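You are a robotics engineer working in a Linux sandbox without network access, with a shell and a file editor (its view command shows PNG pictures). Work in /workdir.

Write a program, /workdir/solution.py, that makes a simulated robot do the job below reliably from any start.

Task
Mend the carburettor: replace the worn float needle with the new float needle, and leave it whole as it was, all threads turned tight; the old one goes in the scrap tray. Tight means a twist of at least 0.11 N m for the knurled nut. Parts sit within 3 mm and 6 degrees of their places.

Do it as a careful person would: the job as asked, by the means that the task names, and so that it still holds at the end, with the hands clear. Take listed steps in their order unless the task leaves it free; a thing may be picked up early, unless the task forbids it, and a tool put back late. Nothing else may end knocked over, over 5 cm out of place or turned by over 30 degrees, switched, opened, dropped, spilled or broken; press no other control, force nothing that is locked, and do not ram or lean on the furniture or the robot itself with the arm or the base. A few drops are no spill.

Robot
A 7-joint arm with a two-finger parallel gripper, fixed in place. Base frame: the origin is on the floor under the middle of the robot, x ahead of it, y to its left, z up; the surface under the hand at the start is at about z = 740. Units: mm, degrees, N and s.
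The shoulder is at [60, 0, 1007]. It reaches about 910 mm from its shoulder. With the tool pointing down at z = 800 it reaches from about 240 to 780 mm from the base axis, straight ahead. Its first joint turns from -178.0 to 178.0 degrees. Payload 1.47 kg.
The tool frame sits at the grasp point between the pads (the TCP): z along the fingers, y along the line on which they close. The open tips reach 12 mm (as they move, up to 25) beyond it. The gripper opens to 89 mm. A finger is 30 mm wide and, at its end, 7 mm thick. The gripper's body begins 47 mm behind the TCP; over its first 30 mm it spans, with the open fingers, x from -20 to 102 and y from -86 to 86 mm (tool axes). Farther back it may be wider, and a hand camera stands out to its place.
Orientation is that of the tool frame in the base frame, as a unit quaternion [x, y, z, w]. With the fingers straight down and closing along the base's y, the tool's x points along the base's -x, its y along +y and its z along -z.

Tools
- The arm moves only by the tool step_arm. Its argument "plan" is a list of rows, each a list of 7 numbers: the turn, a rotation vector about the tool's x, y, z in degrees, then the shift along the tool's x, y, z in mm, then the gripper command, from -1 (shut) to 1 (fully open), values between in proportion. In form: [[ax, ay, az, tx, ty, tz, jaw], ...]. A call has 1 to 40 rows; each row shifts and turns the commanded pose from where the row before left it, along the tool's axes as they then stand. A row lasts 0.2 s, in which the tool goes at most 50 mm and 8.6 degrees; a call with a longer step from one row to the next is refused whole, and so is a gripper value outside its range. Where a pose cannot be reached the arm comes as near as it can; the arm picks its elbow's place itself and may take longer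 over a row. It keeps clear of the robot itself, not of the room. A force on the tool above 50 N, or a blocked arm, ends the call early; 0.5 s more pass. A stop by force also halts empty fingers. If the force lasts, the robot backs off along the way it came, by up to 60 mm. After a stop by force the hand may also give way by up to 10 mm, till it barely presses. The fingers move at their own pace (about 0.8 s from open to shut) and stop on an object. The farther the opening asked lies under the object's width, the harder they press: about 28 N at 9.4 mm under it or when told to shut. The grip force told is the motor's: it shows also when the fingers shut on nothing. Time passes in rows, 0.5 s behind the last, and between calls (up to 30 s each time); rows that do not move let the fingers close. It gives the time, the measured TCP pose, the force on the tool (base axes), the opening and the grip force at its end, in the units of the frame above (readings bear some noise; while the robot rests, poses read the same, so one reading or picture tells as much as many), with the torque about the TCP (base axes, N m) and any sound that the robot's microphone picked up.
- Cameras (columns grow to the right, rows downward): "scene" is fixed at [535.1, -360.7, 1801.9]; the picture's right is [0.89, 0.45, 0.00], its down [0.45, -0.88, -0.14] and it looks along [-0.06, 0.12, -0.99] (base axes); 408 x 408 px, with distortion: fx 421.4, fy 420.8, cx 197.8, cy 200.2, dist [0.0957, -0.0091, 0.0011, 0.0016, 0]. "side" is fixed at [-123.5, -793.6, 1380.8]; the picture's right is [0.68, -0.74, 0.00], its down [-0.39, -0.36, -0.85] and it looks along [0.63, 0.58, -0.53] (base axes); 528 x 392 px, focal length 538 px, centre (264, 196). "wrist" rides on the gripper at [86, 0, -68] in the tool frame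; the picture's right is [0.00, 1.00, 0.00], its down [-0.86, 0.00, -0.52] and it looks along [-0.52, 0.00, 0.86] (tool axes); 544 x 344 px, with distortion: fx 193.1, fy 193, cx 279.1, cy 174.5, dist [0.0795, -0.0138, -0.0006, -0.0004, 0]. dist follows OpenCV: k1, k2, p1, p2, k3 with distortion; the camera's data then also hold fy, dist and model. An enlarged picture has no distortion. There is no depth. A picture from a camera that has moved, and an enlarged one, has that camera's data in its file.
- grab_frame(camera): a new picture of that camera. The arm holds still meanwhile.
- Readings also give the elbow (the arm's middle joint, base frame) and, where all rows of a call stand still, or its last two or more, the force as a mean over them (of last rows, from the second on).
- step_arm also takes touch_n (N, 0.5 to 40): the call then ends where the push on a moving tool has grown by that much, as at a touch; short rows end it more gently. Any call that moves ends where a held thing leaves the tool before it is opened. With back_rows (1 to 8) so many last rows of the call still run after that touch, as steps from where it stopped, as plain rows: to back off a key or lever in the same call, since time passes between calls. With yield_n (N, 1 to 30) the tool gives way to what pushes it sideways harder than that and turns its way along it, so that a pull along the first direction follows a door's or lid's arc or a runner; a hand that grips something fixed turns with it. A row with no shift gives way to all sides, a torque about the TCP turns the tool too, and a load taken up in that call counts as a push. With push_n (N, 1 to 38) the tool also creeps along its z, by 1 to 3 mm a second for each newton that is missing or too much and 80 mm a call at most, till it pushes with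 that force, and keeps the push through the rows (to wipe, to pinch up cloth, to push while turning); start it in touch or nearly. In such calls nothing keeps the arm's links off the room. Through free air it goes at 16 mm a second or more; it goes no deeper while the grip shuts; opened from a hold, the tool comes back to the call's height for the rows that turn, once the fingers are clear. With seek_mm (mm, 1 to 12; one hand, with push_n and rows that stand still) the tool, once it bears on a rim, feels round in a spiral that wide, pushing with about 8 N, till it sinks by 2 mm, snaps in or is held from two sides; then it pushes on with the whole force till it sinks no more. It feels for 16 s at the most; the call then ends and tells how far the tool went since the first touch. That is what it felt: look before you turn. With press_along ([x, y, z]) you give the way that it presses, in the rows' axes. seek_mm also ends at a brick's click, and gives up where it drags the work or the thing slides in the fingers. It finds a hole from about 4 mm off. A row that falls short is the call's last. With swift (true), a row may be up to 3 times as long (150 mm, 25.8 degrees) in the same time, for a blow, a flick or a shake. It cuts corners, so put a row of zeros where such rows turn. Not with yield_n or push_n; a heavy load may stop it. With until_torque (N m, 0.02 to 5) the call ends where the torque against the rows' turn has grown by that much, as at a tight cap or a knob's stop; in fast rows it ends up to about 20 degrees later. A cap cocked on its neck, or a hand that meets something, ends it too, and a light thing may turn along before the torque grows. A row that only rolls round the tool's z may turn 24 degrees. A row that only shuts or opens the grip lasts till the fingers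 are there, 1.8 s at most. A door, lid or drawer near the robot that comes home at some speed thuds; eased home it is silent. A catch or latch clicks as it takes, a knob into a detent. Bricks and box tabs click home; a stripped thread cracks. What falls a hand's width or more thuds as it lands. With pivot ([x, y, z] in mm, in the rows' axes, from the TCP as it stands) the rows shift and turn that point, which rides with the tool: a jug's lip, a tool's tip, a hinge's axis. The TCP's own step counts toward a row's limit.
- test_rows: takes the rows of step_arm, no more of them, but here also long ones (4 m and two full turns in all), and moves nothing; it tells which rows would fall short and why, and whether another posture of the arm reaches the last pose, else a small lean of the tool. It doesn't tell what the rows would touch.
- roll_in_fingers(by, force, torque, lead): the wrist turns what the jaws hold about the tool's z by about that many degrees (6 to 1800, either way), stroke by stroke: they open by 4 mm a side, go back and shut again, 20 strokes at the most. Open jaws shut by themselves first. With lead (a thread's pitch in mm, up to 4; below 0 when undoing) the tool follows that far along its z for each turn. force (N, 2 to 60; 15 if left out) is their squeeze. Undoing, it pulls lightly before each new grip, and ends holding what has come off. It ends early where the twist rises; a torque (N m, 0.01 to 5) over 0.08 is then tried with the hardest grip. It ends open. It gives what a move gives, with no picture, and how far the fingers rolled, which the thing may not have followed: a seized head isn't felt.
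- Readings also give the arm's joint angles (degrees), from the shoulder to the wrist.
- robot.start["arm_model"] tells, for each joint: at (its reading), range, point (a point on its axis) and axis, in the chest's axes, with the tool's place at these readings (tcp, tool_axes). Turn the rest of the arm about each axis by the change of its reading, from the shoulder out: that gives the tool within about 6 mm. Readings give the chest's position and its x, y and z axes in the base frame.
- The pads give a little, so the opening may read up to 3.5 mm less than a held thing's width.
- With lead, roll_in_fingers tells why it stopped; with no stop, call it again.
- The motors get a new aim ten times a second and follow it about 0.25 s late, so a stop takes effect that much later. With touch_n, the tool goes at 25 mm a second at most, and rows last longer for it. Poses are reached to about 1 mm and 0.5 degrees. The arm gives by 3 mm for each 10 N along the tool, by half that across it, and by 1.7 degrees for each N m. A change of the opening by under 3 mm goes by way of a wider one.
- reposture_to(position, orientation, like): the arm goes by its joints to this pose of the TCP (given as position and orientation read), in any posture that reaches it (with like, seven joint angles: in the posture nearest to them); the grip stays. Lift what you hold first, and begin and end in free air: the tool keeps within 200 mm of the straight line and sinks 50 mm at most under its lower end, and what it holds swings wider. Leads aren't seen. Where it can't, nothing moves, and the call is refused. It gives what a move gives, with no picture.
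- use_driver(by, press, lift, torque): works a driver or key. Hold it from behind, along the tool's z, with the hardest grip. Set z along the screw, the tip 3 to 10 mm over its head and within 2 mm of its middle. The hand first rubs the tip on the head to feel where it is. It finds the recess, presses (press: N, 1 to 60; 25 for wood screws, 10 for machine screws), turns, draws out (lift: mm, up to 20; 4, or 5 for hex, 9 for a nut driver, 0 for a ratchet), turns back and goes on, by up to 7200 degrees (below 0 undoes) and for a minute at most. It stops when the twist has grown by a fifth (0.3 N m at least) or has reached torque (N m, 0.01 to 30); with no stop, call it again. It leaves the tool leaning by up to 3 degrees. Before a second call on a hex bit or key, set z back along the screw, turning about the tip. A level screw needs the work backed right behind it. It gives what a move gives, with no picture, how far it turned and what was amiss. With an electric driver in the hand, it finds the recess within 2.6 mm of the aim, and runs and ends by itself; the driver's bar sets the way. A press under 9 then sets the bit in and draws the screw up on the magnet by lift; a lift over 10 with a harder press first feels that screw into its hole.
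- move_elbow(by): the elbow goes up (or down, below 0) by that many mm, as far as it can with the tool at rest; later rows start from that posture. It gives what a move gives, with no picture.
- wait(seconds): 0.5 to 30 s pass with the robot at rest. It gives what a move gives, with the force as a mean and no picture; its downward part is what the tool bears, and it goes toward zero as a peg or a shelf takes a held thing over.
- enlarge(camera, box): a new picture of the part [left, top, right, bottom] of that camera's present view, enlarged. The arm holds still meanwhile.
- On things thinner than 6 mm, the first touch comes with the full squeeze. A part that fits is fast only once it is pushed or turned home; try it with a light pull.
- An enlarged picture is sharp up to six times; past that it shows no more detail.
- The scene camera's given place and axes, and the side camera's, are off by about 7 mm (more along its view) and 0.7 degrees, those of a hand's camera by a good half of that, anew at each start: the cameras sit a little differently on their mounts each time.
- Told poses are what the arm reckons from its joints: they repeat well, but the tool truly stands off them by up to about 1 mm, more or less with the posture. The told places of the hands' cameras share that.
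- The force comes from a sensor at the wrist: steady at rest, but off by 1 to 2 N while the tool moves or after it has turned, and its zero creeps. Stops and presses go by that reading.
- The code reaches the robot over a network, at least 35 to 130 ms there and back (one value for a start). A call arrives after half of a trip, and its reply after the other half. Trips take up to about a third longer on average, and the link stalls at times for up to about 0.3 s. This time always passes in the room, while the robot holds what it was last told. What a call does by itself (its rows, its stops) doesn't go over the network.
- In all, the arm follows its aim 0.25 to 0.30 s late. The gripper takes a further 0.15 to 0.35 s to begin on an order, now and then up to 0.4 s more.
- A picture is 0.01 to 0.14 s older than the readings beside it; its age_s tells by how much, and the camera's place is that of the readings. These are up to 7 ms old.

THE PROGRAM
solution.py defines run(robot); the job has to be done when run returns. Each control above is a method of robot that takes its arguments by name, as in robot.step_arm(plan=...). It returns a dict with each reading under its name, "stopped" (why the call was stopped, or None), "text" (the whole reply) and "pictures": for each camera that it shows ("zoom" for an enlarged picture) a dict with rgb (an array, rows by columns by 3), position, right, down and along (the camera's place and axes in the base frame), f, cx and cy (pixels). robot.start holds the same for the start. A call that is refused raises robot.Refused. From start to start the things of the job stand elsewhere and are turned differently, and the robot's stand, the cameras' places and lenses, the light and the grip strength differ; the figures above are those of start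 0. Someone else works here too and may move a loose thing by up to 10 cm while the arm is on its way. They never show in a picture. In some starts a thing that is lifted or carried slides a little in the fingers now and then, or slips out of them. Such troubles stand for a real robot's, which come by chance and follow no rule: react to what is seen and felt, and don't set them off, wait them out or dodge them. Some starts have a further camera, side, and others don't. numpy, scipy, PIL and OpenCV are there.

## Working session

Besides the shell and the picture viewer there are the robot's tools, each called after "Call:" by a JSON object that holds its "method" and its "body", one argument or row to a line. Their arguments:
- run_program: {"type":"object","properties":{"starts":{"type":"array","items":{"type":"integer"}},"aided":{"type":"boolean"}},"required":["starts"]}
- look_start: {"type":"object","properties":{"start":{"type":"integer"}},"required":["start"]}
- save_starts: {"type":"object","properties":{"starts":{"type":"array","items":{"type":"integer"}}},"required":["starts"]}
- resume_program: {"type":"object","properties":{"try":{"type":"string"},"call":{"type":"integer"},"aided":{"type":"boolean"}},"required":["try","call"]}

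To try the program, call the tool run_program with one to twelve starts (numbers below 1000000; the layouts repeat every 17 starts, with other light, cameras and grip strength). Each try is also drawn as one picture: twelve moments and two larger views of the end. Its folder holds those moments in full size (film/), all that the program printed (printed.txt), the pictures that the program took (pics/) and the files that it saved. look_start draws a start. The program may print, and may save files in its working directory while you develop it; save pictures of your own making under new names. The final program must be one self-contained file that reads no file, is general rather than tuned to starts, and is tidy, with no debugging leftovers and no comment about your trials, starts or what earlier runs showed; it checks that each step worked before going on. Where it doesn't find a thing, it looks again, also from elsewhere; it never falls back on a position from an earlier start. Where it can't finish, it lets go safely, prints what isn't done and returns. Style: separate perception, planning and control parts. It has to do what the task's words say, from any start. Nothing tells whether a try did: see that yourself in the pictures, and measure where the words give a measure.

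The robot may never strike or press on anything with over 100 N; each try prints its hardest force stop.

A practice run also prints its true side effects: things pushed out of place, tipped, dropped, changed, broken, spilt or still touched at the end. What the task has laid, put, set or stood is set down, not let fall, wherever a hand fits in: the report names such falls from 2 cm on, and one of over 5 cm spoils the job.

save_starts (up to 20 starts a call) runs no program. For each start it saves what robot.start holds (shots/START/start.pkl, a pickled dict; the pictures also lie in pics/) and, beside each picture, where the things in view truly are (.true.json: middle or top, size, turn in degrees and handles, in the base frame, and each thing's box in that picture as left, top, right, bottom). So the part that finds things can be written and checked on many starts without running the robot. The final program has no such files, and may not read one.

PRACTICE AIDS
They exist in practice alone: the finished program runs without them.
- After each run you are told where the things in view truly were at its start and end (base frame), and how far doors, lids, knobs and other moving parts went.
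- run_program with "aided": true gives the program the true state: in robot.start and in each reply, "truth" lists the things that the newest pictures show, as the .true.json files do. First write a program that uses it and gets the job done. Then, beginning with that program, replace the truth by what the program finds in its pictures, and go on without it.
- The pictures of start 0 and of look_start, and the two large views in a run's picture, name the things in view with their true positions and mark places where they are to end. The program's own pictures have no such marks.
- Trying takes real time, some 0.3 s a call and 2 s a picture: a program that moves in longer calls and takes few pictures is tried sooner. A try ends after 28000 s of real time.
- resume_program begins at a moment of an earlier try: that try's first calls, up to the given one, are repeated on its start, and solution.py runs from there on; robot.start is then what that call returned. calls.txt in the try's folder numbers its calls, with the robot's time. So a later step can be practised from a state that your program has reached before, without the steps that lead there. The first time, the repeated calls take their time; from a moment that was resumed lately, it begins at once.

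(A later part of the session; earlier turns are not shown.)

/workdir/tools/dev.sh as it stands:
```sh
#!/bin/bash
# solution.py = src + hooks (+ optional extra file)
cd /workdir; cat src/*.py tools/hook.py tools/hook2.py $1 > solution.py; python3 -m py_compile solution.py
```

```bash
cd /workdir; cat src/50_control.py src/52_scout.py
```

```text
# ======================================================================================================
# Control
# ======================================================================================================

class Arm:
    """Moves the tool through poses of the base frame and keeps the last readings."""
    SHORT = "out of reach"

    def __init__(self, robot):
        self.robot = robot
        self.jaw = 1.0
        self.read(robot.start)
        self.aim = self.pose

    def read(self, reply):
        self.reply = reply
        self.pose = rigid(Rotation.from_quat(reply["orientation"]).as_matrix(), reply["position"])
        self.opening = reply["opening"]
        self.joints = np.array(reply["joint angles"])
        self.grip_force = reply["gripper_force"]
        self.push = -self.pose[:3, 2] @ reply["wrist_force"]

    @property
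    def yaw(self):
        return hand_angles(self.pose)[0]

    def step(self, rows, **stops):
        """Runs the rows; tells why they ended early, or None."""
        self.read(self.robot.step_arm(plan=rows, **stops))
        reason = self.reply["stopped"] or (self.SHORT if self.SHORT in self.reply["text"] else None)
        if reason:
            self.aim = self.pose
        return reason

    def follow(self, poses, stride=40.0, swing=8.0, **stops):
        """Goes through the poses; tells why it stopped on the way, or None."""
        path = [self.aim]
        for pose in poses:
            last = path[-1]
            count = int(np.ceil(max(distance(last, pose) / stride, angle_between(last, pose) / swing, 1)))
            path += [between(last, pose, done / count) for done in range(1, count + 1)]
        steps = [inverse(one) @ other for one, other in zip(path, path[1:])]
        rows = [[*Rotation.from_matrix(step[:3, :3]).as_rotvec(degrees=True).tolist(), *step[:3, 3].tolist(), self.jaw]
                for step in steps]
        for first in range(0, len(rows), 40):
            if reason := self.step(rows[first:first + 40], **stops):
                return reason
        self.aim = path[-1]
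        return None

    def go(self, *poses, **options):
        """Goes through the poses, where nothing is expected to be in the way."""
        reason = self.follow(poses, **options)
        if reason:
            raise Mishap(f"the arm stopped: {reason}")

    def settle(self):
        """In free air: keeps the reckoned aim from drifting away from the readings."""
        astray = distance(self.aim, self.pose) > 2 or angle_between(self.aim, self.pose) > 1.5
        self.aim = between(self.aim, self.pose, 1.0 if astray else 0.1)

    def feel(self, goal, force=3.0, stride=1.5):
        """Creeps to the goal; tells whether it touched something before it got there."""
        start = self.aim
        reason = self.follow([goal], stride, touch_n=force)
        if reason and "as much as was asked" not in reason:
            raise Mishap(f"the arm stopped: {reason}")
        if reason:
            line = place_of(goal) - place_of(start)
            self.aim = between(start, goal, (place_of(self.pose) - place_of(start)) @ line / (line @ line + 1e-9))
        return bool(reason)

    def set_opening(self, opening):
        self.jaw = float(np.clip(2 * opening / FULL_OPENING - 1, -1, 1))
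        if "force" in (self.step([[0, 0, 0, 0, 0, 0, self.jaw]]) or ""):
            raise Mishap("the fingers have met something")

    def back_off(self, length):
        """Draws the hand back along its fingers, as far as the arm allows."""
        reason = self.follow([self.aim @ shift(z=-length)], 10.0)
        if reason not in (None, self.SHORT):
            raise Mishap(f"the arm stopped: {reason}")

    def reposture(self, pose, joints):
        """Goes to the pose in about this posture; tells whether the arm found a way."""
        try:
            self.read(self.robot.reposture_to(position=pose[:3, 3].tolist(), like=joints.tolist(),
                                              orientation=Rotation.from_matrix(pose[:3, :3]).as_quat().tolist()))
        except self.robot.Refused:
            return False
        self.aim = self.pose
        return True

    def raise_elbow(self):
        """The elbow drifts to the side on the way; this brings it back over the line from shoulder to wrist."""
        for _ in range(2):
            if 30 < abs(self.joints[2]) < 90:
                with suppress(self.robot.Refused):
                    self.read(self.robot.move_elbow(by=200))


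class Pilot:
    """Takes the hand from place to place, clear of the things in the room."""

    def __init__(self, arm, room):
        self.arm, self.room = arm, room

    def set_opening(self, opening):
        """Moves the empty fingers, after rising as far as they need for it."""
        pose, sweep = self.arm.aim, np.linspace(self.arm.opening, opening, 6)
        while min(self.room.clearance(pose, gap) for gap in sweep) < 4 and pose[2, 3] < BENCH + 200:
            pose = shift(z=10) @ pose
        if pose is not self.arm.aim:
            self.arm.go(pose)
        self.arm.set_opening(opening)

    def swing_to(self, hand):
        """Goes to a high pose over anything on the bench; the elbow goes up as far along the way as it can."""
        arm, kinematics, height = self.arm, self.room.kinematics, BENCH + 380
        arm.go(at_height(arm.aim, max(height, arm.aim[2, 3])))
        high = at_height(hand, max(height, hand[2, 3]))
        for pose in glide(kinematics, arm.aim, high)[::-5]:
            joints = kinematics.posture(pose, -15.0)
            if joints is not None and arm.reposture(pose, joints):
                break
        arm.go(*glide(kinematics, arm.aim, high), hand)

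    def travel(self, goals, load=None):
        if not self.try_travel(goals, load):
            raise Mishap("there is no clear way for the hand")

    def try_travel(self, goals, load=None):
        """Goes to the first of the goals to which there is a clear way; tells whether there was one."""
        for goal in islice(goals, 6):
            corners = route(self.room, self.arm.aim, goal, self.arm.opening, load)
            if corners:
                legs = [glide(self.room.kinematics, start, end, 30.0, 7.5)[1:] + [end, end]
                        for start, end in zip(corners, corners[1:])
                        if distance(start, end) + angle_between(start, end) > 0.1]
                reason = self.arm.follow([*chain(*legs), goal])
                if reason == self.arm.SHORT:
                    continue
                if reason or self.arm.push > 15:
                    if load is None:
                        self.room.beware(place_of(self.arm.pose) - (0, 0, 10))
                    raise Mishap(f"the arm stopped: {reason or 'the hand has met something'}")
                self.arm.raise_elbow()
                self.arm.settle()
                return True
        return False


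Guess = namedtuple("Guess", "pose radius exact", defaults=(22.0, False))


class Scout:
    """Moves the hand camera about to find things, and notes them in the room."""
    FAINT = 0.38        # the least support with which a part counts as seen

    def __init__(self, arm, eyes, room, pilot):
        self.arm, self.eyes, self.room, self.pilot = arm, eyes, room, pilot

    # ---- The first survey ----

    def survey(self):
        """Finds the bench and everything that stands on it."""
        for guess in self.carburettor_guesses():
            for hand in islice(overlooks(self.room, self.eyes.mount, place_of(guess), yaw_of(guess) + 90), 1):
                self.pilot.swing_to(hand)
                if self.note_furniture():
                    self.eyes.calibrate()
                    self.note_furniture()
                    self.note_loose_furniture()
                    self.room.put(NEW_NEEDLE, self.spot(NEW_NEEDLE, 1)[0].pose, 8)
                    self.feel_floor()
                    self.measure_carburettor()
                    return True
        raise Trouble("the carburettor is nowhere to be seen")

    def carburettor_guesses(self):
        """Its likeliest places in the first pictures, then places all round the robot."""
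        matches = [Plan([view], SHOULDER, 750, 5).search(CARB.shape, all_round())[0] for view in self.eyes.first_views]
        yield from (match.pose for match in sorted(matches, key=lambda match: -match.score))
        for azimuth in (0, 50, -50, 100, -100, 145, -145):
            yield upright((*SHOULDER[:2], BENCH), azimuth) @ upright((470, 0, 0), -90)

    def note_furniture(self):
        """Notes what the camera sees from high up; tells whether the carburettor is among it."""
        room, view = self.room, self.eyes.picture()
        plan = Plan([view], place_of(view.pose), 600, 4)
        carb = plan.search(CARB.shape, all_round(step=10))[0]
        if carb.score < 0.3:
            return False
        room.bench, room.half_width = plan.bench()
        room.bench = room.bench @ shift(x=carry(inverse(room.bench), place_of(carb.pose))[0])
        room.put(WALL, room.bench @ shift(y=room.half_width), 4)
        leaflet = plan.footprint(LEAFLET.corners, all_round(step=3, span=180), room.on_bench(plan.points(BENCH), 60))
        if leaflet.score > 0.2:
            room.put(LEAFLET, leaflet.pose, 6)
        self.note_carburettor(self.sharpen(CARB, carb.pose), 3)
        return True

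    def note_loose_furniture(self):
        """Notes the tray and the block, which somebody may have moved; gives those that it sees."""
        room, view = self.room, self.eyes.picture()
        plan = Plan([view], place_of(view.pose), 500, 4)
        matches = {thing: plan.search(thing.shape, attitudes_of(thing, UPRIGHT), room.floor,
                                      allowed=room.on_bench(plan.points(room.floor), 20))[0] for thing in (TRAY, BLOCK)}
        seen = [thing for thing, match in matches.items() if match.score > 0.35]
        for thing in seen:
            room.put(thing, self.sharpen(thing, matches[thing].pose), 3)
        return seen

    def sharpen(self, thing, pose):
        """A thing's pose from an enlarged picture, starting from a rough one, or from the last if that is close."""
        view = self.eyes.close_up(carry(pose, thing.middle), thing.radius + 20)
        last = self.room.poses.get(thing, UPRIGHT)
        starts = [pose, at_height(last, pose[2, 3])] if distance(last, pose) < 40 else [pose]
        return likeliest(fit_outline([(view, thing.shape)], start, (9, 9, 0, 0, 0, 10)) for start in starts).pose

    def note_carburettor(self, pose, margin):
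        self.room.put(CARB, pose, margin)
        for part in (*PLATES, WORN_NEEDLE, FLOAT, CHAMBER, NUT):
            self.room.put(part, self.room.home(part), margin)

    def feel_floor(self):
        """Touches the bench, to know its height in the arm's own reckoning."""
        self.arm.set_opening(20)
        reach = tip_reach(20)
        places = (hand_pose(carry(place, (0, 0, reach + 6)), yaw_of(self.room.bench) + 90)
                  for place in free_places(self.room, NUT, UPRIGHT)[::12])
        self.pilot.travel(hand for hand in places if self.room.allows(hand, 20, caution=2.5))
        if not self.arm.feel(shift(z=-12) @ self.arm.aim, 2.0, 1.0):
            raise Mishap("the bench is not where it was seen")
        self.room.floor = self.arm.pose[2, 3] - reach
        self.arm.go(shift(z=26) @ self.arm.aim)

    def measure_carburettor(self):
        pose = at_height(self.room.poses[CARB], self.room.floor)
        top = carry(self.room.home(CHAMBER), box((-35, 35), (-29, 29), [35]))
        views = [view for yaw in (0, 90, 180) for view in self.look(top, 70, yaw_of(pose) + yaw, [CARB, CHAMBER, NUT])]
        fit = fit_outline([(view, CARB.shape) for view in views], pose, (5, 5, 0.5, 0, 0, 4))
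        if fit.support < 0.35:
            raise Mishap("the carburettor does not look as it should")
        self.note_carburettor(fit.pose, 1)

    # ---- Finding a loose part ----

    def look(self, points, radius, yaw, ignore, earlier=()):
        """The earlier pictures, and a close one of the points from the new free side that is nearest to a yaw."""
        hands = (hand for hand in vantages(self.room, self.eyes.mount, points, 165, yaw, self.arm.opening, ignore)
                 if all(angle_between(hand, view.hand) > 12 for view in earlier))
        return [*earlier, self.eyes.close_up(points.mean(0), radius)] if self.pilot.try_travel(hands) else earlier

    def look_twice(self, thing, middle, radius):
        """Close pictures of a part's place from two sides."""
        points = middle + 0.3 * thing.radius * box((-1, 1), (-1, 1), [0])
        ignore = [other for other, solids in self.room.obstacles.items()
                  if other is thing or any(solid.heights(points).max(0).min() < 2 for solid in solids)]
        views = self.look(points, radius, self.arm.yaw, ignore)
        return views and self.look(points, radius, self.arm.yaw + np.copysign(90, self.arm.joints[6]), ignore, views)

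    def overlook(self, point):
        """Takes the camera high over a point; tells whether it could."""
        return self.pilot.try_travel(overlooks(self.room, self.eyes.mount, point, yaw_of(self.room.poses[CARB]) + 90))

    def spot(self, thing, count):
        """The likeliest places of a part, as the camera sees them from high up, past wide and narrow fingers."""
        room, eye = self.room, place_of(self.arm.pose @ self.eyes.mount)
        below = at_height(shift(*eye) @ turn("z", self.arm.yaw), room.floor)
        tiles = []
        for opening in (FULL_OPENING, 20):
            self.arm.set_opening(opening)
            tiles += [self.eyes.close_up(point, 125) for point in carry(below, box((-105, 105), (-170, 170), [0]))]
        plan = Plan(tiles, eye, 340, max(1.1, thing.radius / 12))
        points = plan.points(room.floor + 6)
        allowed = room.on_bench(points, thing.radius / 2) & room.in_sight(eye, points, [thing])
        attitudes = [attitude for rest in thing.rests for attitude in attitudes_of(thing, rest, 30)]
        return plan.search(thing.shape, attitudes, room.floor, count, 2 * thing.radius, allowed)

    def inspect(self, thing, guess, follow=True):
        """Looks closely round a place where the part may be; and again, if it shows at the edge of the pictures."""
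        room, middle = self.room, carry(guess.pose, thing.middle)
        floor, ground, _, bears = room.ground(thing, guess.pose)
        room.put(thing, guess.pose, 8)
        views = self.look_twice(thing, middle + (0, 0, 3), thing.radius + guess.radius)
        if not views:
            return MISS
        for view in views if ground == "blue" else ():
            view.cover(room.overhangs())

        def free(points):
            return bears(points) & (room.distances(points, [thing]) > -1)

        def credible(fit):
            if thing in NEEDLES and room.at_home(thing, fit.pose):
                return is_seat_filled(views, room.home(thing))
            is_screw = thing in NEEDLES and ground == "blue" and is_upright(fit.pose)
            return not is_screw and is_plausible(views, thing, fit.pose)

        fits = confirm(views, thing, guess.pose) if ground == "grey" and guess.exact else []
        if not any(map(credible, fits)):
            crooked = ground == "grey" and thing.period
            fits = askew(views, thing, guess.pose) if crooked else recognise(
                views, thing, middle, floor, ground, free, guess.radius)
        fit = likeliest(filter(credible, fits))
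        off_centre = fit.support > 0.35 and np.linalg.norm(carry(fit.pose, thing.middle)[:2] - middle[:2]) > 35
        return self.inspect(thing, Guess(fit.pose), False) if off_centre and follow else fit

    def guesses(self, thing):
        """Where the part was last, its likeliest places all over the bench, and the tops of other things."""
        room = self.room
        points = list(carry(room.poses[CARB], [(0, -20, 0), (150, -60, 0), (-200, 0, 0), (-40, 110, 0), (60, -130, 0)]))
        if thing in room.poses:
            points.insert(0, place_of(room.poses[thing]))
            yield Guess(room.poses[thing], exact=True)
        for count, point in enumerate(points):
            room.remove(thing)
            if self.overlook(point):
                self.note_loose_furniture()
                yield from (Guess(match.pose) for match in self.spot(thing, 3) if match.score > 0.3)
            if count == 0:
                yield Guess(room.home(thing), exact=True)
                yield from (Guess(at_height(ledge.pose, ledge.height), 45) for ledge in room.ledges(thing))

    def locate(self, thing):
        """Where a part is now.  The longer the search, the fainter the likeness may be; a decoy is the last choice."""
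        room, best, last = self.room, MISS, self.room.poses.get(thing, UPRIGHT)
        for count, guess in enumerate(self.guesses(thing)):
            fit = self.inspect(thing, guess)
            if fit.support > self.FAINT and room.is_decoy(thing, fit.pose):
                fit = Fit(fit.pose, self.FAINT)
            best = likeliest([best, fit])
            if best.support > max(0.47 - 0.006 * count, self.FAINT):
                break
        if best.support < self.FAINT:
            raise Trouble(f"the {thing.name} is nowhere to be seen")
        room.hazards.clear()
        room.put(thing, room.seated(thing, way_round(thing, best.pose, last)))
        return room.poses[thing]

    def locate_tray(self):
        room = self.room
        points = [(0, -20, 0), (200, -40, 0), (-40, 110, 0), (-200, 0, 0)]
        for point in [place_of(room.poses.get(TRAY, room.poses[CARB])), *carry(room.poses[CARB], points)]:
            if self.overlook(point) and TRAY in self.note_loose_furniture():
                return room.poses[TRAY]
        raise Trouble("the scrap tray is nowhere to be seen")
```

```bash
cd /workdir; cat src/54_handler.py src/60_job.py
```

```text
class Handler:
    """Takes parts up and puts them down."""
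    SEATED = 2.3        # a part that stops no farther over its place than this is in it
    SLIDE = 10.0        # how far a part may slide toward the finger tips on its way
    PECKS = ((0, 0), (1.3, 0), (-1.3, 0), (0, 1.3), (0, -1.3),
             (-0.9, -0.9), (0.9, 0.9), (-0.9, 0.9), (0.9, -0.9), (2.6, 0), (-2.6, 0))

    def __init__(self, arm, eyes, room, pilot):
        self.arm, self.eyes, self.room, self.pilot = arm, eyes, room, pilot
        self.thing, self.grip = None, None

    def landing(self, thing, pose):
        """The height at which the open finger tips land round a part."""
        if self.room.at_home(thing, pose):
            return self.room.poses[CARB][2, 3] + thing.posts
        return self.room.ground(thing, pose).height

    def headroom(self, thing, pose):
        """How far over this pose a part is carried."""
        return thing.draw if self.room.at_home(thing, pose) else APPROACH

    def holds(self, grip):
        return abs(self.arm.opening - grip.width + 1) < 3.5 and self.arm.grip_force > 8

    def squeeze(self, thing, grip):
        self.arm.set_opening(max(grip.width - 12, 0))
        if not self.holds(grip):
            self.room.misses.append(carry(self.arm.pose @ inverse(grip.frame), thing.middle))
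            raise Mishap(f"the fingers have not closed on the {thing.name}")

    def land(self, thing, hand, on_tips=True):
        """Creeps to a pose beside a part; by touch where the finger tips have to land."""
        if not on_tips:
            self.arm.feel(hand, stride=3.0)
        elif not self.arm.feel(shift(z=3) @ hand, stride=3.0):
            self.arm.feel(shift(z=-3) @ hand, 2.0, 0.8)
        if distance(self.arm.pose, hand) > 3.5:
            self.room.bumps.append(hand)
            raise Mishap(f"the fingers met something on their way to the {thing.name}")

    def reach_for(self, thing, pose, grip):
        """Brings the open fingers round the part."""
        hand = pose @ grip.frame
        self.pilot.set_opening(grip.gap)
        self.pilot.travel([hand @ shift(z=-APPROACH)])
        self.land(thing, hand, underside(hand, grip.gap) < self.landing(thing, pose) + 1.5)

    def lift(self, thing, grip, goal):
        if self.arm.feel(goal, 12.0, 5.0):
            raise Mishap(f"the {thing.name} is caught")
        self.thing, self.grip = thing, grip
        self.room.remove(thing)

    def take(self, thing, pose, grip):
        """Grips a part and raises it; from under an overhang it is drawn out along the fingers."""
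        self.reach_for(thing, pose, grip)
        self.squeeze(thing, grip)
        hand = self.arm.aim
        if hand[2, 2] > -0.98 and not self.room.is_open_above(hand, grip.width, [thing]):
            self.lift(thing, grip, hand @ shift(z=-APPROACH))
        else:
            self.lift(thing, grip, shift(z=self.headroom(thing, pose)) @ hand)

    def held_pose(self):
        return self.arm.pose @ inverse(self.grip.frame)

    def check_hold(self, goal, play=(1.8, 1.8, 2.5)):
        """Looks at the held part.  A big one that has slid is used as it now lies; the needle is taken afresh."""
        thing, grip = self.thing, self.grip
        if not self.holds(grip):
            raise Mishap(f"the {thing.name} has slipped")
        if thing in NEEDLES and not self.room.at_home(thing, goal):
            return
        view = self.eyes.close_up(carry(self.held_pose(), thing.middle), thing.radius + 12)
        if thing is NEW_NEEDLE:
            if grip.rank == 0 and tip_astray(view, self.held_pose()) > 1.6:
                raise Mishap("the new needle has slid in the fingers")
            return
        slide = slide_in_hand(view, thing, self.held_pose())
        self.grip = grip._replace(frame=grip.frame @ shift(*-slide * (np.abs(slide) > play)))

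    def hover(self, goal):
        """Carries the held part to over its goal."""
        over = shift(z=self.headroom(self.thing, goal)) @ goal
        load = carry(inverse(self.grip.frame), skin(self.thing.corners, 8))
        self.pilot.travel([over @ self.grip.frame], np.vstack([load, load + (0, 0, self.SLIDE)]))
        self.check_hold(goal)
        if distance(self.arm.aim, over @ self.grip.frame) > 1:
            self.arm.go(over @ self.grip.frame, stride=10.0)

    def lower(self, goal):
        """Lowers the held part till it touches; tells how far short of the goal that was."""
        arm, hand = self.arm, goal @ self.grip.frame
        if not arm.feel(shift(z=4) @ hand, stride=3.0) and not arm.feel(shift(z=-10) @ hand, stride=1.0):
            raise Mishap(f"there is nothing under the {self.thing.name}")
        return arm.pose[2, 3] - hand[2, 3]

    def seat(self, goal):
        """Lowers the held part into its place on the carburettor.

        If it ends too high, it may have slid in the fingers; else it has caught, and is tried a little to each side.
        """
        for peck in self.PECKS:
            aside = shift(*self.arm.pose[:3, :2] @ peck) @ goal
            self.arm.go(at_height(aside @ self.grip.frame, self.arm.aim[2, 3]), stride=3.0)
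            if self.lower(aside) > self.SEATED and self.thing not in NEEDLES:
                self.check_hold(goal, (1.8, 1.8, 1.2))
            short = self.held_pose()[2, 3] - goal[2, 3]
            if short < self.SEATED:
                return
            if short > 25:
                break
            self.arm.go(shift(z=4) @ self.arm.aim, stride=3.0)
        raise Mishap(f"the {self.thing.name} does not go into its place")

    def put(self, goal, leeway=12.0):
        """Carries the held part to its goal, sets it down by touch, at most `leeway` too high, and lets go."""
        arm, thing = self.arm, self.thing
        self.hover(goal)
        if self.room.at_home(thing, goal):
            self.seat(goal)
            rise = self.landing(thing, goal) + 1.2 - underside(arm.aim, self.grip.gap)
            if rise > 0:
                arm.go(shift(z=rise) @ arm.aim)
        elif self.lower(goal) > leeway:
            self.room.bumps.append(arm.aim)
            raise Mishap(f"something is in the way of the {thing.name}")
        self.room.put(thing, goal)
        self.release(self.grip.gap)

    def release(self, gap):
        self.thing = None
        self.arm.set_opening(gap)
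        self.arm.back_off(APPROACH)

    def shove(self, thing, move):
        """Feels for the ground behind a part, and pushes the part along with the finger tips."""
        arm = self.arm
        self.pilot.set_opening(NEARLY_SHUT)
        self.pilot.travel([shift(z=APPROACH) @ move.start])
        self.land(thing, move.start)
        arm.go(shift(z=1.3) @ arm.aim)
        arm.feel(shift(*move.way) @ arm.aim, 4.0, 2.0)
        arm.go(shift(*-move.way / 15) @ arm.aim, shift(z=APPROACH) @ arm.aim, stride=10.0)
        self.room.put(thing, move.goal, 8)

    def carry_out(self, thing, move):
        if isinstance(move, Shove):
            return self.shove(thing, move)
        self.take(thing, move.source, move.grip)
        self.put(move.goal)

    def set_aside(self, **options):
        """Sets the held part down on the open bench, resting much as it hangs."""
        room, thing, grip, pose = self.room, self.thing, self.grip, self.held_pose()
        for rest in nearest_rests(thing, pose):
            for place in sorted(free_places(room, thing, rest), key=lambda place: angle_between(place, pose) // 45):
                hand = place @ grip.frame
                hand = shift(z=np.clip(room.floor - underside(hand, grip.width), 0, 8)) @ hand
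                if is_level(room, hand, grip) and room.allows(hand, grip.gap, caution=2.5):
                    return self.put(place, **options)
        raise Trouble(f"there is no room to set the {thing.name} down")

    def recover(self):
        """After a mishap: ends with empty, open fingers clear of the work."""
        arm, thing = self.arm, self.thing
        if thing and self.holds(self.grip):
            arm.go(at_height(arm.aim, arm.aim[2, 3] + 45), stride=10.0)
            return self.set_aside(leeway=np.inf)
        if thing:
            self.room.lose(thing, self.held_pose())
        self.release(max(arm.opening + 10, 20) if arm.grip_force > 8 else arm.opening)


class Wrench:
    """Turns the nut on its stud, stroke by stroke."""
    PITCH = 1.0
    THREAD = 6.0        # how far over its seat the nut meets the stud's thread
    SNUG, TIGHT = 0.09, 0.125       # N m

    def __init__(self, arm, room, handler):
        self.arm, self.room, self.handler = arm, room, handler
        self.grip = NUT.grips[0]
        self.seat = place_of(room.home(NUT) @ self.grip.frame)
        self.low, self.high = turning_range(room, room.home(NUT) @ self.grip.frame, self.grip.gap, [NUT])
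        self.lead = self.PITCH * (self.high - self.low) / 360

    def hand(self, yaw, rise):
        return hand_pose(self.seat + (0, 0, rise), yaw)

    def nut(self, yaw, rise):
        return self.hand(yaw, rise) @ inverse(self.grip.frame)

    def roll(self, start, end, rise, swing=18.5, **stops):
        poses = [self.hand(yaw, rise) for yaw in np.linspace(start, end, 3)]
        return self.arm.follow(poses, swing=swing, **stops)

    def regrip(self, yaw, rise):
        """Lets go, turns to the yaw and grips again."""
        middle = (self.low + self.high) / 2
        self.arm.set_opening(self.grip.gap)
        if self.roll(middle + wrap(self.arm.yaw - middle), yaw, rise):
            raise Mishap("the hand met something as it turned back")
        self.handler.squeeze(NUT, self.grip)

    def holds_fast(self):
        """Pulls lightly on the nut."""
        return self.arm.feel(shift(z=4) @ self.arm.aim, 4.0, 1.0)

    def undo(self):
        """Unscrews the nut and ends holding it over the stud."""
        self.handler.reach_for(NUT, self.nut(self.low, 0), self.grip)
        self.handler.squeeze(NUT, self.grip)
        for rise in np.arange(0, 2 * self.THREAD, self.lead):
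            if self.roll(self.low, self.high, rise):
                raise Mishap("the hand met something as it undid the nut")
            if not self.holds_fast():
                return self.handler.lift(NUT, self.grip, shift(z=NUT.draw - rise) @ self.arm.aim)
            self.regrip(self.low, rise + self.lead)
        raise Trouble("the nut does not come off")

    def start_thread(self):
        """Sets the held nut on the stud and turns it till the thread holds it."""
        handler, goal = self.handler, self.nut(self.high, self.THREAD)
        handler.hover(goal)
        handler.seat(goal)
        on_stud = self.arm.aim @ inverse(handler.grip.frame)
        self.arm.go(*(shift(z=-0.8) @ on_stud @ turn("z", yaw) @ handler.grip.frame
                      for yaw in np.linspace(0, self.low - self.high, 13)), swing=18.5)
        if not self.holds_fast():
            raise Mishap("the nut has not taken the thread")
        handler.thing = None
        self.room.put(NUT, self.room.home(NUT))

    def do_up(self):
        """Screws the nut down till it stops and then as hard as the fingers can; tells the twist by a slow turn."""
        rise = min(self.arm.pose[2, 3] - self.seat[2], self.THREAD)
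        for _ in range(int(2 * self.THREAD / self.lead)):
            self.regrip(self.high, rise)
            rise = max(rise - self.lead, 0.0)
            if self.roll(self.high, self.low, rise + self.lead / 2, until_torque=self.SNUG):
                self.regrip(self.high, rise)
                self.roll(self.high, self.high - 30, rise, 3.0)
                self.regrip(self.high, rise)
                if self.roll(self.high, self.high - 30, rise, 3.0, until_torque=self.TIGHT):
                    return self.handler.release(self.grip.gap)
        raise Trouble("the nut does not come tight")


# ======================================================================================================
# The job
# ======================================================================================================

class Job:
    """The steps in their order; each goes on till a look shows that it is done."""
    TRIES = 12

    def __init__(self, robot):
        self.arm = Arm(robot)
        self.eyes = Eyes(robot, self.arm)
        self.room = Room(Kinematics(robot.start))
        self.pilot = Pilot(self.arm, self.room)
        self.scout = Scout(self.arm, self.eyes, self.room, self.pilot)
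        self.handler = Handler(self.arm, self.eyes, self.room, self.pilot)

    def persist(self, attempt):
        """Repeats an attempt till it finds nothing left to do; clears up after each mishap."""
        upset = False
        for _ in range(self.TRIES):
            try:
                if upset:
                    self.handler.recover()
                    upset = False
                if attempt():
                    return
            except Mishap as mishap:
                print(f"Trying again: {mishap}.")
                upset = True
        raise Trouble("too many tries went wrong")

    def plan(self, thing, goals=(), fitting=False):
        """The part to move next, and its move: the given part, or a loose one that keeps the hand from it."""
        room, pose = self.room, self.room.poses[thing]
        yaw = carrying_yaw(thing, pose, goals[0]) if fitting and not thing.period else self.arm.yaw
        move = next_move(room, thing, pose, yaw, goals, fitting)
        if move:
            return thing, move
        gaps = {other: room.gap_to(other, carry(pose, thing.middle)) for other in (CHAMBER, FLOAT, NUT, NEW_NEEDLE)
                if other is not thing and other in room.poses and not room.is_fitted(other)}
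        for other in sorted((other for other in gaps if gaps[other] < 70), key=gaps.get):
            move = next_move(room, other, self.scout.locate(other), self.arm.yaw)
            if move:
                return other, move
        raise Trouble(f"the hand cannot get at the {thing.name}")

    def move(self, thing, goals=(), fitting=False):
        self.handler.carry_out(*self.plan(thing, goals, fitting))

    def is_ready(self, thing):
        """Whether a part stands clear of the carburettor, so that it can be taken up and fitted in one move."""
        room, pose = self.room, self.room.poses[thing]
        return not is_over(CARB, room.poses[CARB], place_of(pose)) and bool(
            choose_move(room, thing, fitting_grips(room, thing, pose, 0), free_places(room, thing, UPRIGHT)))

    def lies_by_carburettor(self, pose):
        """Whether the new needle lies where the fitted chamber leaves no room for the hand."""
        middle = carry(pose, NEW_NEEDLE.middle)
        return not is_upright(pose) and middle[2] < self.room.floor + 20 and self.room.gap_to(CARB, middle) < 20

    def stand_new_needle(self):
        """A lying needle is stood up by way of the chamber's top, the one place where the hand can lie level."""
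        def attempt():
            pose = self.scout.locate(NEW_NEEDLE)
            return self.is_ready(NEW_NEEDLE) or self.lies_by_carburettor(pose) or self.move(NEW_NEEDLE)

        self.persist(attempt)

    def take_off(self, thing):
        def attempt():
            pose = self.scout.locate(thing)
            if not is_over(CARB, self.room.poses[CARB], place_of(pose)):
                return True
            if thing is NUT and self.room.at_home(NUT, pose):
                Wrench(self.arm, self.room, self.handler).undo()
                return self.handler.set_aside()
            return self.move(thing)

        self.persist(attempt)

    def scrap_worn_needle(self):
        def attempt():
            tray = self.scout.locate_tray()
            pose = self.scout.locate(WORN_NEEDLE)
            places = [tray @ shift(x, 0, TRAY.ledge[0]) @ attitude for rest in WORN_NEEDLE.rests[:2]
                      for x in (0, -15, 15) for attitude in all_round(rest, 30)]
            places = [place for place in places if is_upright(place) == is_upright(pose)]
            return is_over(TRAY, tray, carry(pose, WORN_NEEDLE.middle), 2) or self.move(WORN_NEEDLE, places)

        self.persist(attempt)

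    def fit(self, thing, over=None):
        """Fits a part.  If that fails, the part that it goes over may have been disturbed, and is seen to first."""
        tries = iter(range(self.TRIES))

        def attempt():
            pose = self.scout.locate(thing)
            if next(tries) and over and not is_over(CARB, self.room.poses[CARB], place_of(pose)):
                self.fit(over)
            return self.room.is_fitted(thing) or self.move(thing, [self.room.home(thing)], True)

        self.persist(attempt)

    def fit_new_needle(self):
        def attempt():
            room, pose = self.room, self.scout.locate(NEW_NEEDLE)
            if is_upright(pose):
                return room.is_fitted(NEW_NEEDLE) or self.move(NEW_NEEDLE, [room.home(NEW_NEEDLE)], True)
            if room.gap_to(CARB, place_of(pose)) < 45:
                return self.move(NEW_NEEDLE, free_places(room, NEW_NEEDLE, NEW_NEEDLE.rests[1]))
            self.fit(CHAMBER)
            self.stand_new_needle()
            return self.take_off(CHAMBER)

        self.persist(attempt)

    def screw_on_nut(self):
        def attempt():
            pose = self.scout.locate(NUT)
            wrench = Wrench(self.arm, self.room, self.handler)
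            if self.room.at_home(NUT, pose):
                on_stud = upright(carry(pose, NUT.middle) - NUT.middle, wrench.low)
                self.handler.reach_for(NUT, on_stud, wrench.grip)
            else:
                thing, move = self.plan(NUT, [wrench.nut(wrench.high, wrench.THREAD)], True)
                if not self.room.at_home(NUT, move.goal):
                    return self.handler.carry_out(thing, move)
                self.handler.take(NUT, move.source, move.grip)
                wrench.start_thread()
            wrench.do_up()
            return True

        self.persist(attempt)
        self.persist(lambda: self.scout.locate(NUT) is not None)
        if not self.room.is_fitted(NUT):
            raise Trouble("the nut has jammed short of its seat")

    def steps(self):
        return [("find the work", lambda: self.persist(self.scout.survey)),
                ("stand the new needle ready", self.stand_new_needle),
                ("undo the nut", lambda: self.take_off(NUT)),
                ("lift the chamber off", lambda: self.take_off(CHAMBER)),
                ("take the float out", lambda: self.take_off(FLOAT)),
                ("put the worn needle in the scrap tray", self.scrap_worn_needle),
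                ("put the new needle in", self.fit_new_needle),
                ("put the float back", lambda: self.fit(FLOAT)),
                ("put the chamber back", lambda: self.fit(CHAMBER, FLOAT)),
                ("screw the nut tight", self.screw_on_nut)]

    def stand_clear(self):
        if self.handler.thing or self.arm.grip_force > 8:
            self.handler.recover()
        self.arm.go(at_height(self.arm.aim, max(self.arm.aim[2, 3], BENCH + 260)))


def run(robot):
    job = Job(robot)
    steps = job.steps()
    try:
        while steps:
            steps[0][1]()
            steps.pop(0)
    except (Trouble, robot.Refused) as trouble:
        print(f"Stopped: {trouble}. Not done: {'; '.join(name for name, _ in steps)}.")
    try:
        job.stand_clear()
    except (Trouble, robot.Refused) as trouble:
        print(f"The hand is not clear of the work: {trouble}.")
```

```bash
cd /workdir; tools/dev.sh; cat tools/hook2.py; cat tools/rep.py; cat tools/ndrop.py; for s in $(seq 257 275); do echo -n "$s:$((s%17)) "; done
```

```text
_G=globals(); _last=[None]
def _fo(r,*a,**k): _last[0]=r
_wrap(_G,'fit_outline',_fo)
_wrap(Eyes,'calibrate',lambda r,s:'%.2f %s'%(_last[0].support,place_of(s.mount)))
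_wrap(Scout,'feel_floor',lambda r,s:'%.2f'%s.room.floor)
_wrap(Scout,'measure_carburettor',lambda r,s:'%.2f %s z%.1f'%(_last[0].support,terr(CHAMBER,s.room.poses[CHAMBER]),s.room.poses[CARB][2,3]))
_wrap(Scout,'spot',lambda r,s,t,c:t.name+' '+' | '.join('%.2f %s'%(m.score,rel(m.pose)) for m in r))
_rc=recognise
def recognise(v,t,*a,**k):
    fits=sorted(_rc(v,t,*a,**k),key=lambda f:-f.support); r=likeliest(fits); tr=TRUTH.get(_TN.get(t.name),{})
    say('recognise %s %.2f %s %s true tilt %s next %s %s'%(t.name,r.support,rel(r.pose) if fits else '',terr(t,r.pose),tr.get('tilt'),'%.2f/%.0f'%(fits[1].support,fits[1].pose[2,2]) if len(fits)>1 else '-',v[0].name[:4])); return fits
_wrap(_G,'confirm',lambda r,v,t,*a,**k:'%s %.2f %s %s %s'%(t.name,_last[0].support,rel(_last[0].pose),terr(t,_last[0].pose),v[0].name[:4]))
_ak=askew
def askew(v,t,p):
    fits=list(_ak(v,t,p)); r=likeliest(fits); say('askew %s %.2f %s %s plausible %s %s'%(t.name,r.support,rel(r.pose),terr(t,r.pose),[int(is_plausible(v,t,f.pose)) for f in fits],v[0].name[:4])); return fits
_wrap(Pilot,'try_travel',lambda r,*a,**k:None if r else 'NO WAY')
def _ha(p): q=inverse(JOB[0].room.poses[CARB])@p; return 'yaw %.0f tilt %.0f'%hand_angles(q)
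_wrap(Handler,'take',lambda r,s,t,src,g:'%s %s op %.1f'%(t.name,_ha(src@g.frame),s.arm.opening))
_wrap(_G,'slide_in_hand',lambda r,v,t,p:'%s %.2f shift %s %s %s'%(t.name,_last[0].support,r,terr(t,_last[0].pose),v.name[:4]))
_wrap(Handler,'lower',lambda r,s,goal:'%s %s %s short %.1f'%(s.thing.name,rel(goal),_ha(goal@s.grip.frame),r))
_wrap(_G,'tip_astray',lambda r,v,p:'%.2f %s %s'%(r,terr(NEW_NEEDLE,p),v.name[:4]))
_wrap(Handler,'shove',lambda r,s,t,m:'SHOVE %s %s'%(_ha(m.start),m.way))
_wrap(Handler,'recover',lambda r,s:'done')
_wrap(Scout,'note_loose_furniture',lambda r,s:' '.join('%s %s'%(t.name,rel(s.room.poses[t])[:-7]) for t in r))
for _n in ('undo','do_up','start_thread'): _wrap(Wrench,_n,lambda r,s:'done range %.0f'%(s.high-s.low))
_wrap(Pilot,'travel',lambda *a:None)
_run=run
def run(robot):
    robot=spy(robot); _i=Job.__init__
    def init(s,r): _i(s,r); JOB[0]=s
    Job.__init__=init
    t0=_time.process_time()
    try: _run(robot)
    except Exception: say(_tb.format_exc()[-900:])
    say('END cpu %.0f j3max %.0f j7max %.0f'%(_time.process_time()-t0,*SPY[0].jm))
_st=Arm.settle
def _settle(s):
    e=inverse(s.aim)@s.pose; SPY[0].log.write('   # aim error %s %s\n'%(place_of(s.pose)-place_of(s.aim),Rotation.from_matrix(e[:3,:3]).as_rotvec(degrees=True))); _st(s)
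Arm.settle=_settle
"""rep.py RUN [starts]: anomalies of each try"""
import sys,glob,re
run=sys.argv[1]
ds=sorted(glob.glob(f'/workdir/runs/{run}_start*'),key=lambda d:int(d.split('start')[1]))
for d in ds:
    s=d.split('start')[1]
    if sys.argv[2:] and s not in sys.argv[2:]: continue
    try: L=open(d+'/said.txt').read().splitlines()
    except Exception: print(s,'no said'); continue
    out=[]; last=None
    for l in L:
        b=l.split('] ',1)[-1]; n=l[1:].split()[0] if l.startswith('[') else ''
        t=None
        if b.startswith('RAISE'): t=re.sub(r"RAISE in (\w+) \w+\('(.*)'\)",r'!\1:\2',b).replace('the arm stopped: stopped in','').replace('; the commanded pose is now the measured one','').replace('the ','')[:70]
        elif b.startswith(('askew','shove','SABO','try_travel','TUMBLE','SOUND','NEG')): t=b[:60]
        elif b.startswith('spot') and int(n)>25: t='spot'
        elif b.startswith(('recognise','confirm')):
            m=re.match(r'(\w+) ([a-z ]+) ([\d.]+)',b); e=re.search(r'err \[(.*?)\]',b)
            err=max(abs(float(x)) for x in e.group(1).split()[:2]) if e else 0
            if float(m.group(3))<0.48: t='%s%s'%(m.group(1)[0],m.group(3)[1:])
            elif err>2.2: t='%s %s %s ERR%.0f'%(m.group(1)[0],m.group(2),m.group(3),err)
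            elif ' up1.00' not in b and float(re.search(r'up(-?[\d.]+)',b).group(1))<0.98: t='%s %s'%(m.group(2),re.search(r'up-?[\d.]+',b).group(0))
        elif b.startswith('lower') and abs(float(b.split()[-1]))>2.3: t='short %s %s'%(b.split('[')[0][6:].strip(),b.split()[-1])
        elif b.startswith('tip_astray') and float(b.split()[1])>1.2: t=b[:15]
        elif b.startswith('END'): t=b
        elif 'Traceback' in b or 'Error' in b: t=b[:100]
        if t and t!=last: out.append((n+':' if t[0] in '!aSs' else '')+t)
        if t: last=t
    st=[l for l in open(d+'/printed.txt') if l.startswith(('Stopped','The hand is not'))]
    print('==',s,'L%d'%(int(s)%17),L[-1].split(']')[0][1:],'|',' | '.join(out)[:1100],' '.join(x[:90] for x in st))

# ---- dev experiment: let go of a needle over the bowl, to practise the recovery
import random as _rnd
def _where(job,thing):
    job.scout.overlook(place_of(job.room.poses[CARB])); job.eyes.picture('scene'); job.eyes.picture()
    t=TRUTH.get(_TN[thing.name])
    say('LANDED',thing.name,(carry(inverse(job.room.poses[CARB]),t['centre']),t.get('tilt'),round(t['yaw']-yaw_of(job.room.poses[CARB]))) if t and t['at']>=SPY[0].n-1 else 'unseen')
def _drop(job,thing,R):
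    h,arm,room=job.handler,job.arm,job.room
    job.scout.locate(thing)
    th,move=job.plan(thing)
    h.take(thing,move.source,move.grip)
    C=room.poses[CARB]
    d=R.choice([0,1,1])*C[:3,:3]@np.array([R.uniform(-35,10),R.uniform(-25,25),0])+(0,0,R.uniform(0,10)+10)
    arm.go(shift(z=d[2])@arm.aim,shift(*d)@arm.aim)
    say('DROP %s d %s'%(thing.name,C[:3,:3].T@d))
    arm.set_opening(12); arm.go(shift(z=15)@arm.aim); arm.set_opening(0)
    h.recover(); _where(job,thing)
_S=Job.steps
def _steps(job):
    R=_rnd.Random(int(job.arm.robot.start['pictures']['wrist']['rgb'].sum())+SEED)
    def worn():
        _drop(job,WORN_NEEDLE,R)
        try: job.scrap_worn_needle(); say('END OK worn')
        except Trouble as e: say('END FAILED worn',e)
    def new():
        _drop(job,NEW_NEEDLE,R)
        try: job.fit_new_needle(); say('END OK new')
        except Trouble as e: say('END FAILED new',e); raise
    s=_S(job)
    return s[:5]+[('worn',worn),s[6],('n',new),('n',new),('n',new)]
Job.steps=_steps
SEED=0
257:2 258:3 259:4 260:5 261:6 262:7 263:8 264:9 265:10 266:11 267:12 268:13 269:14 270:15 271:16 272:0 273:1 274:2 275:3 
```

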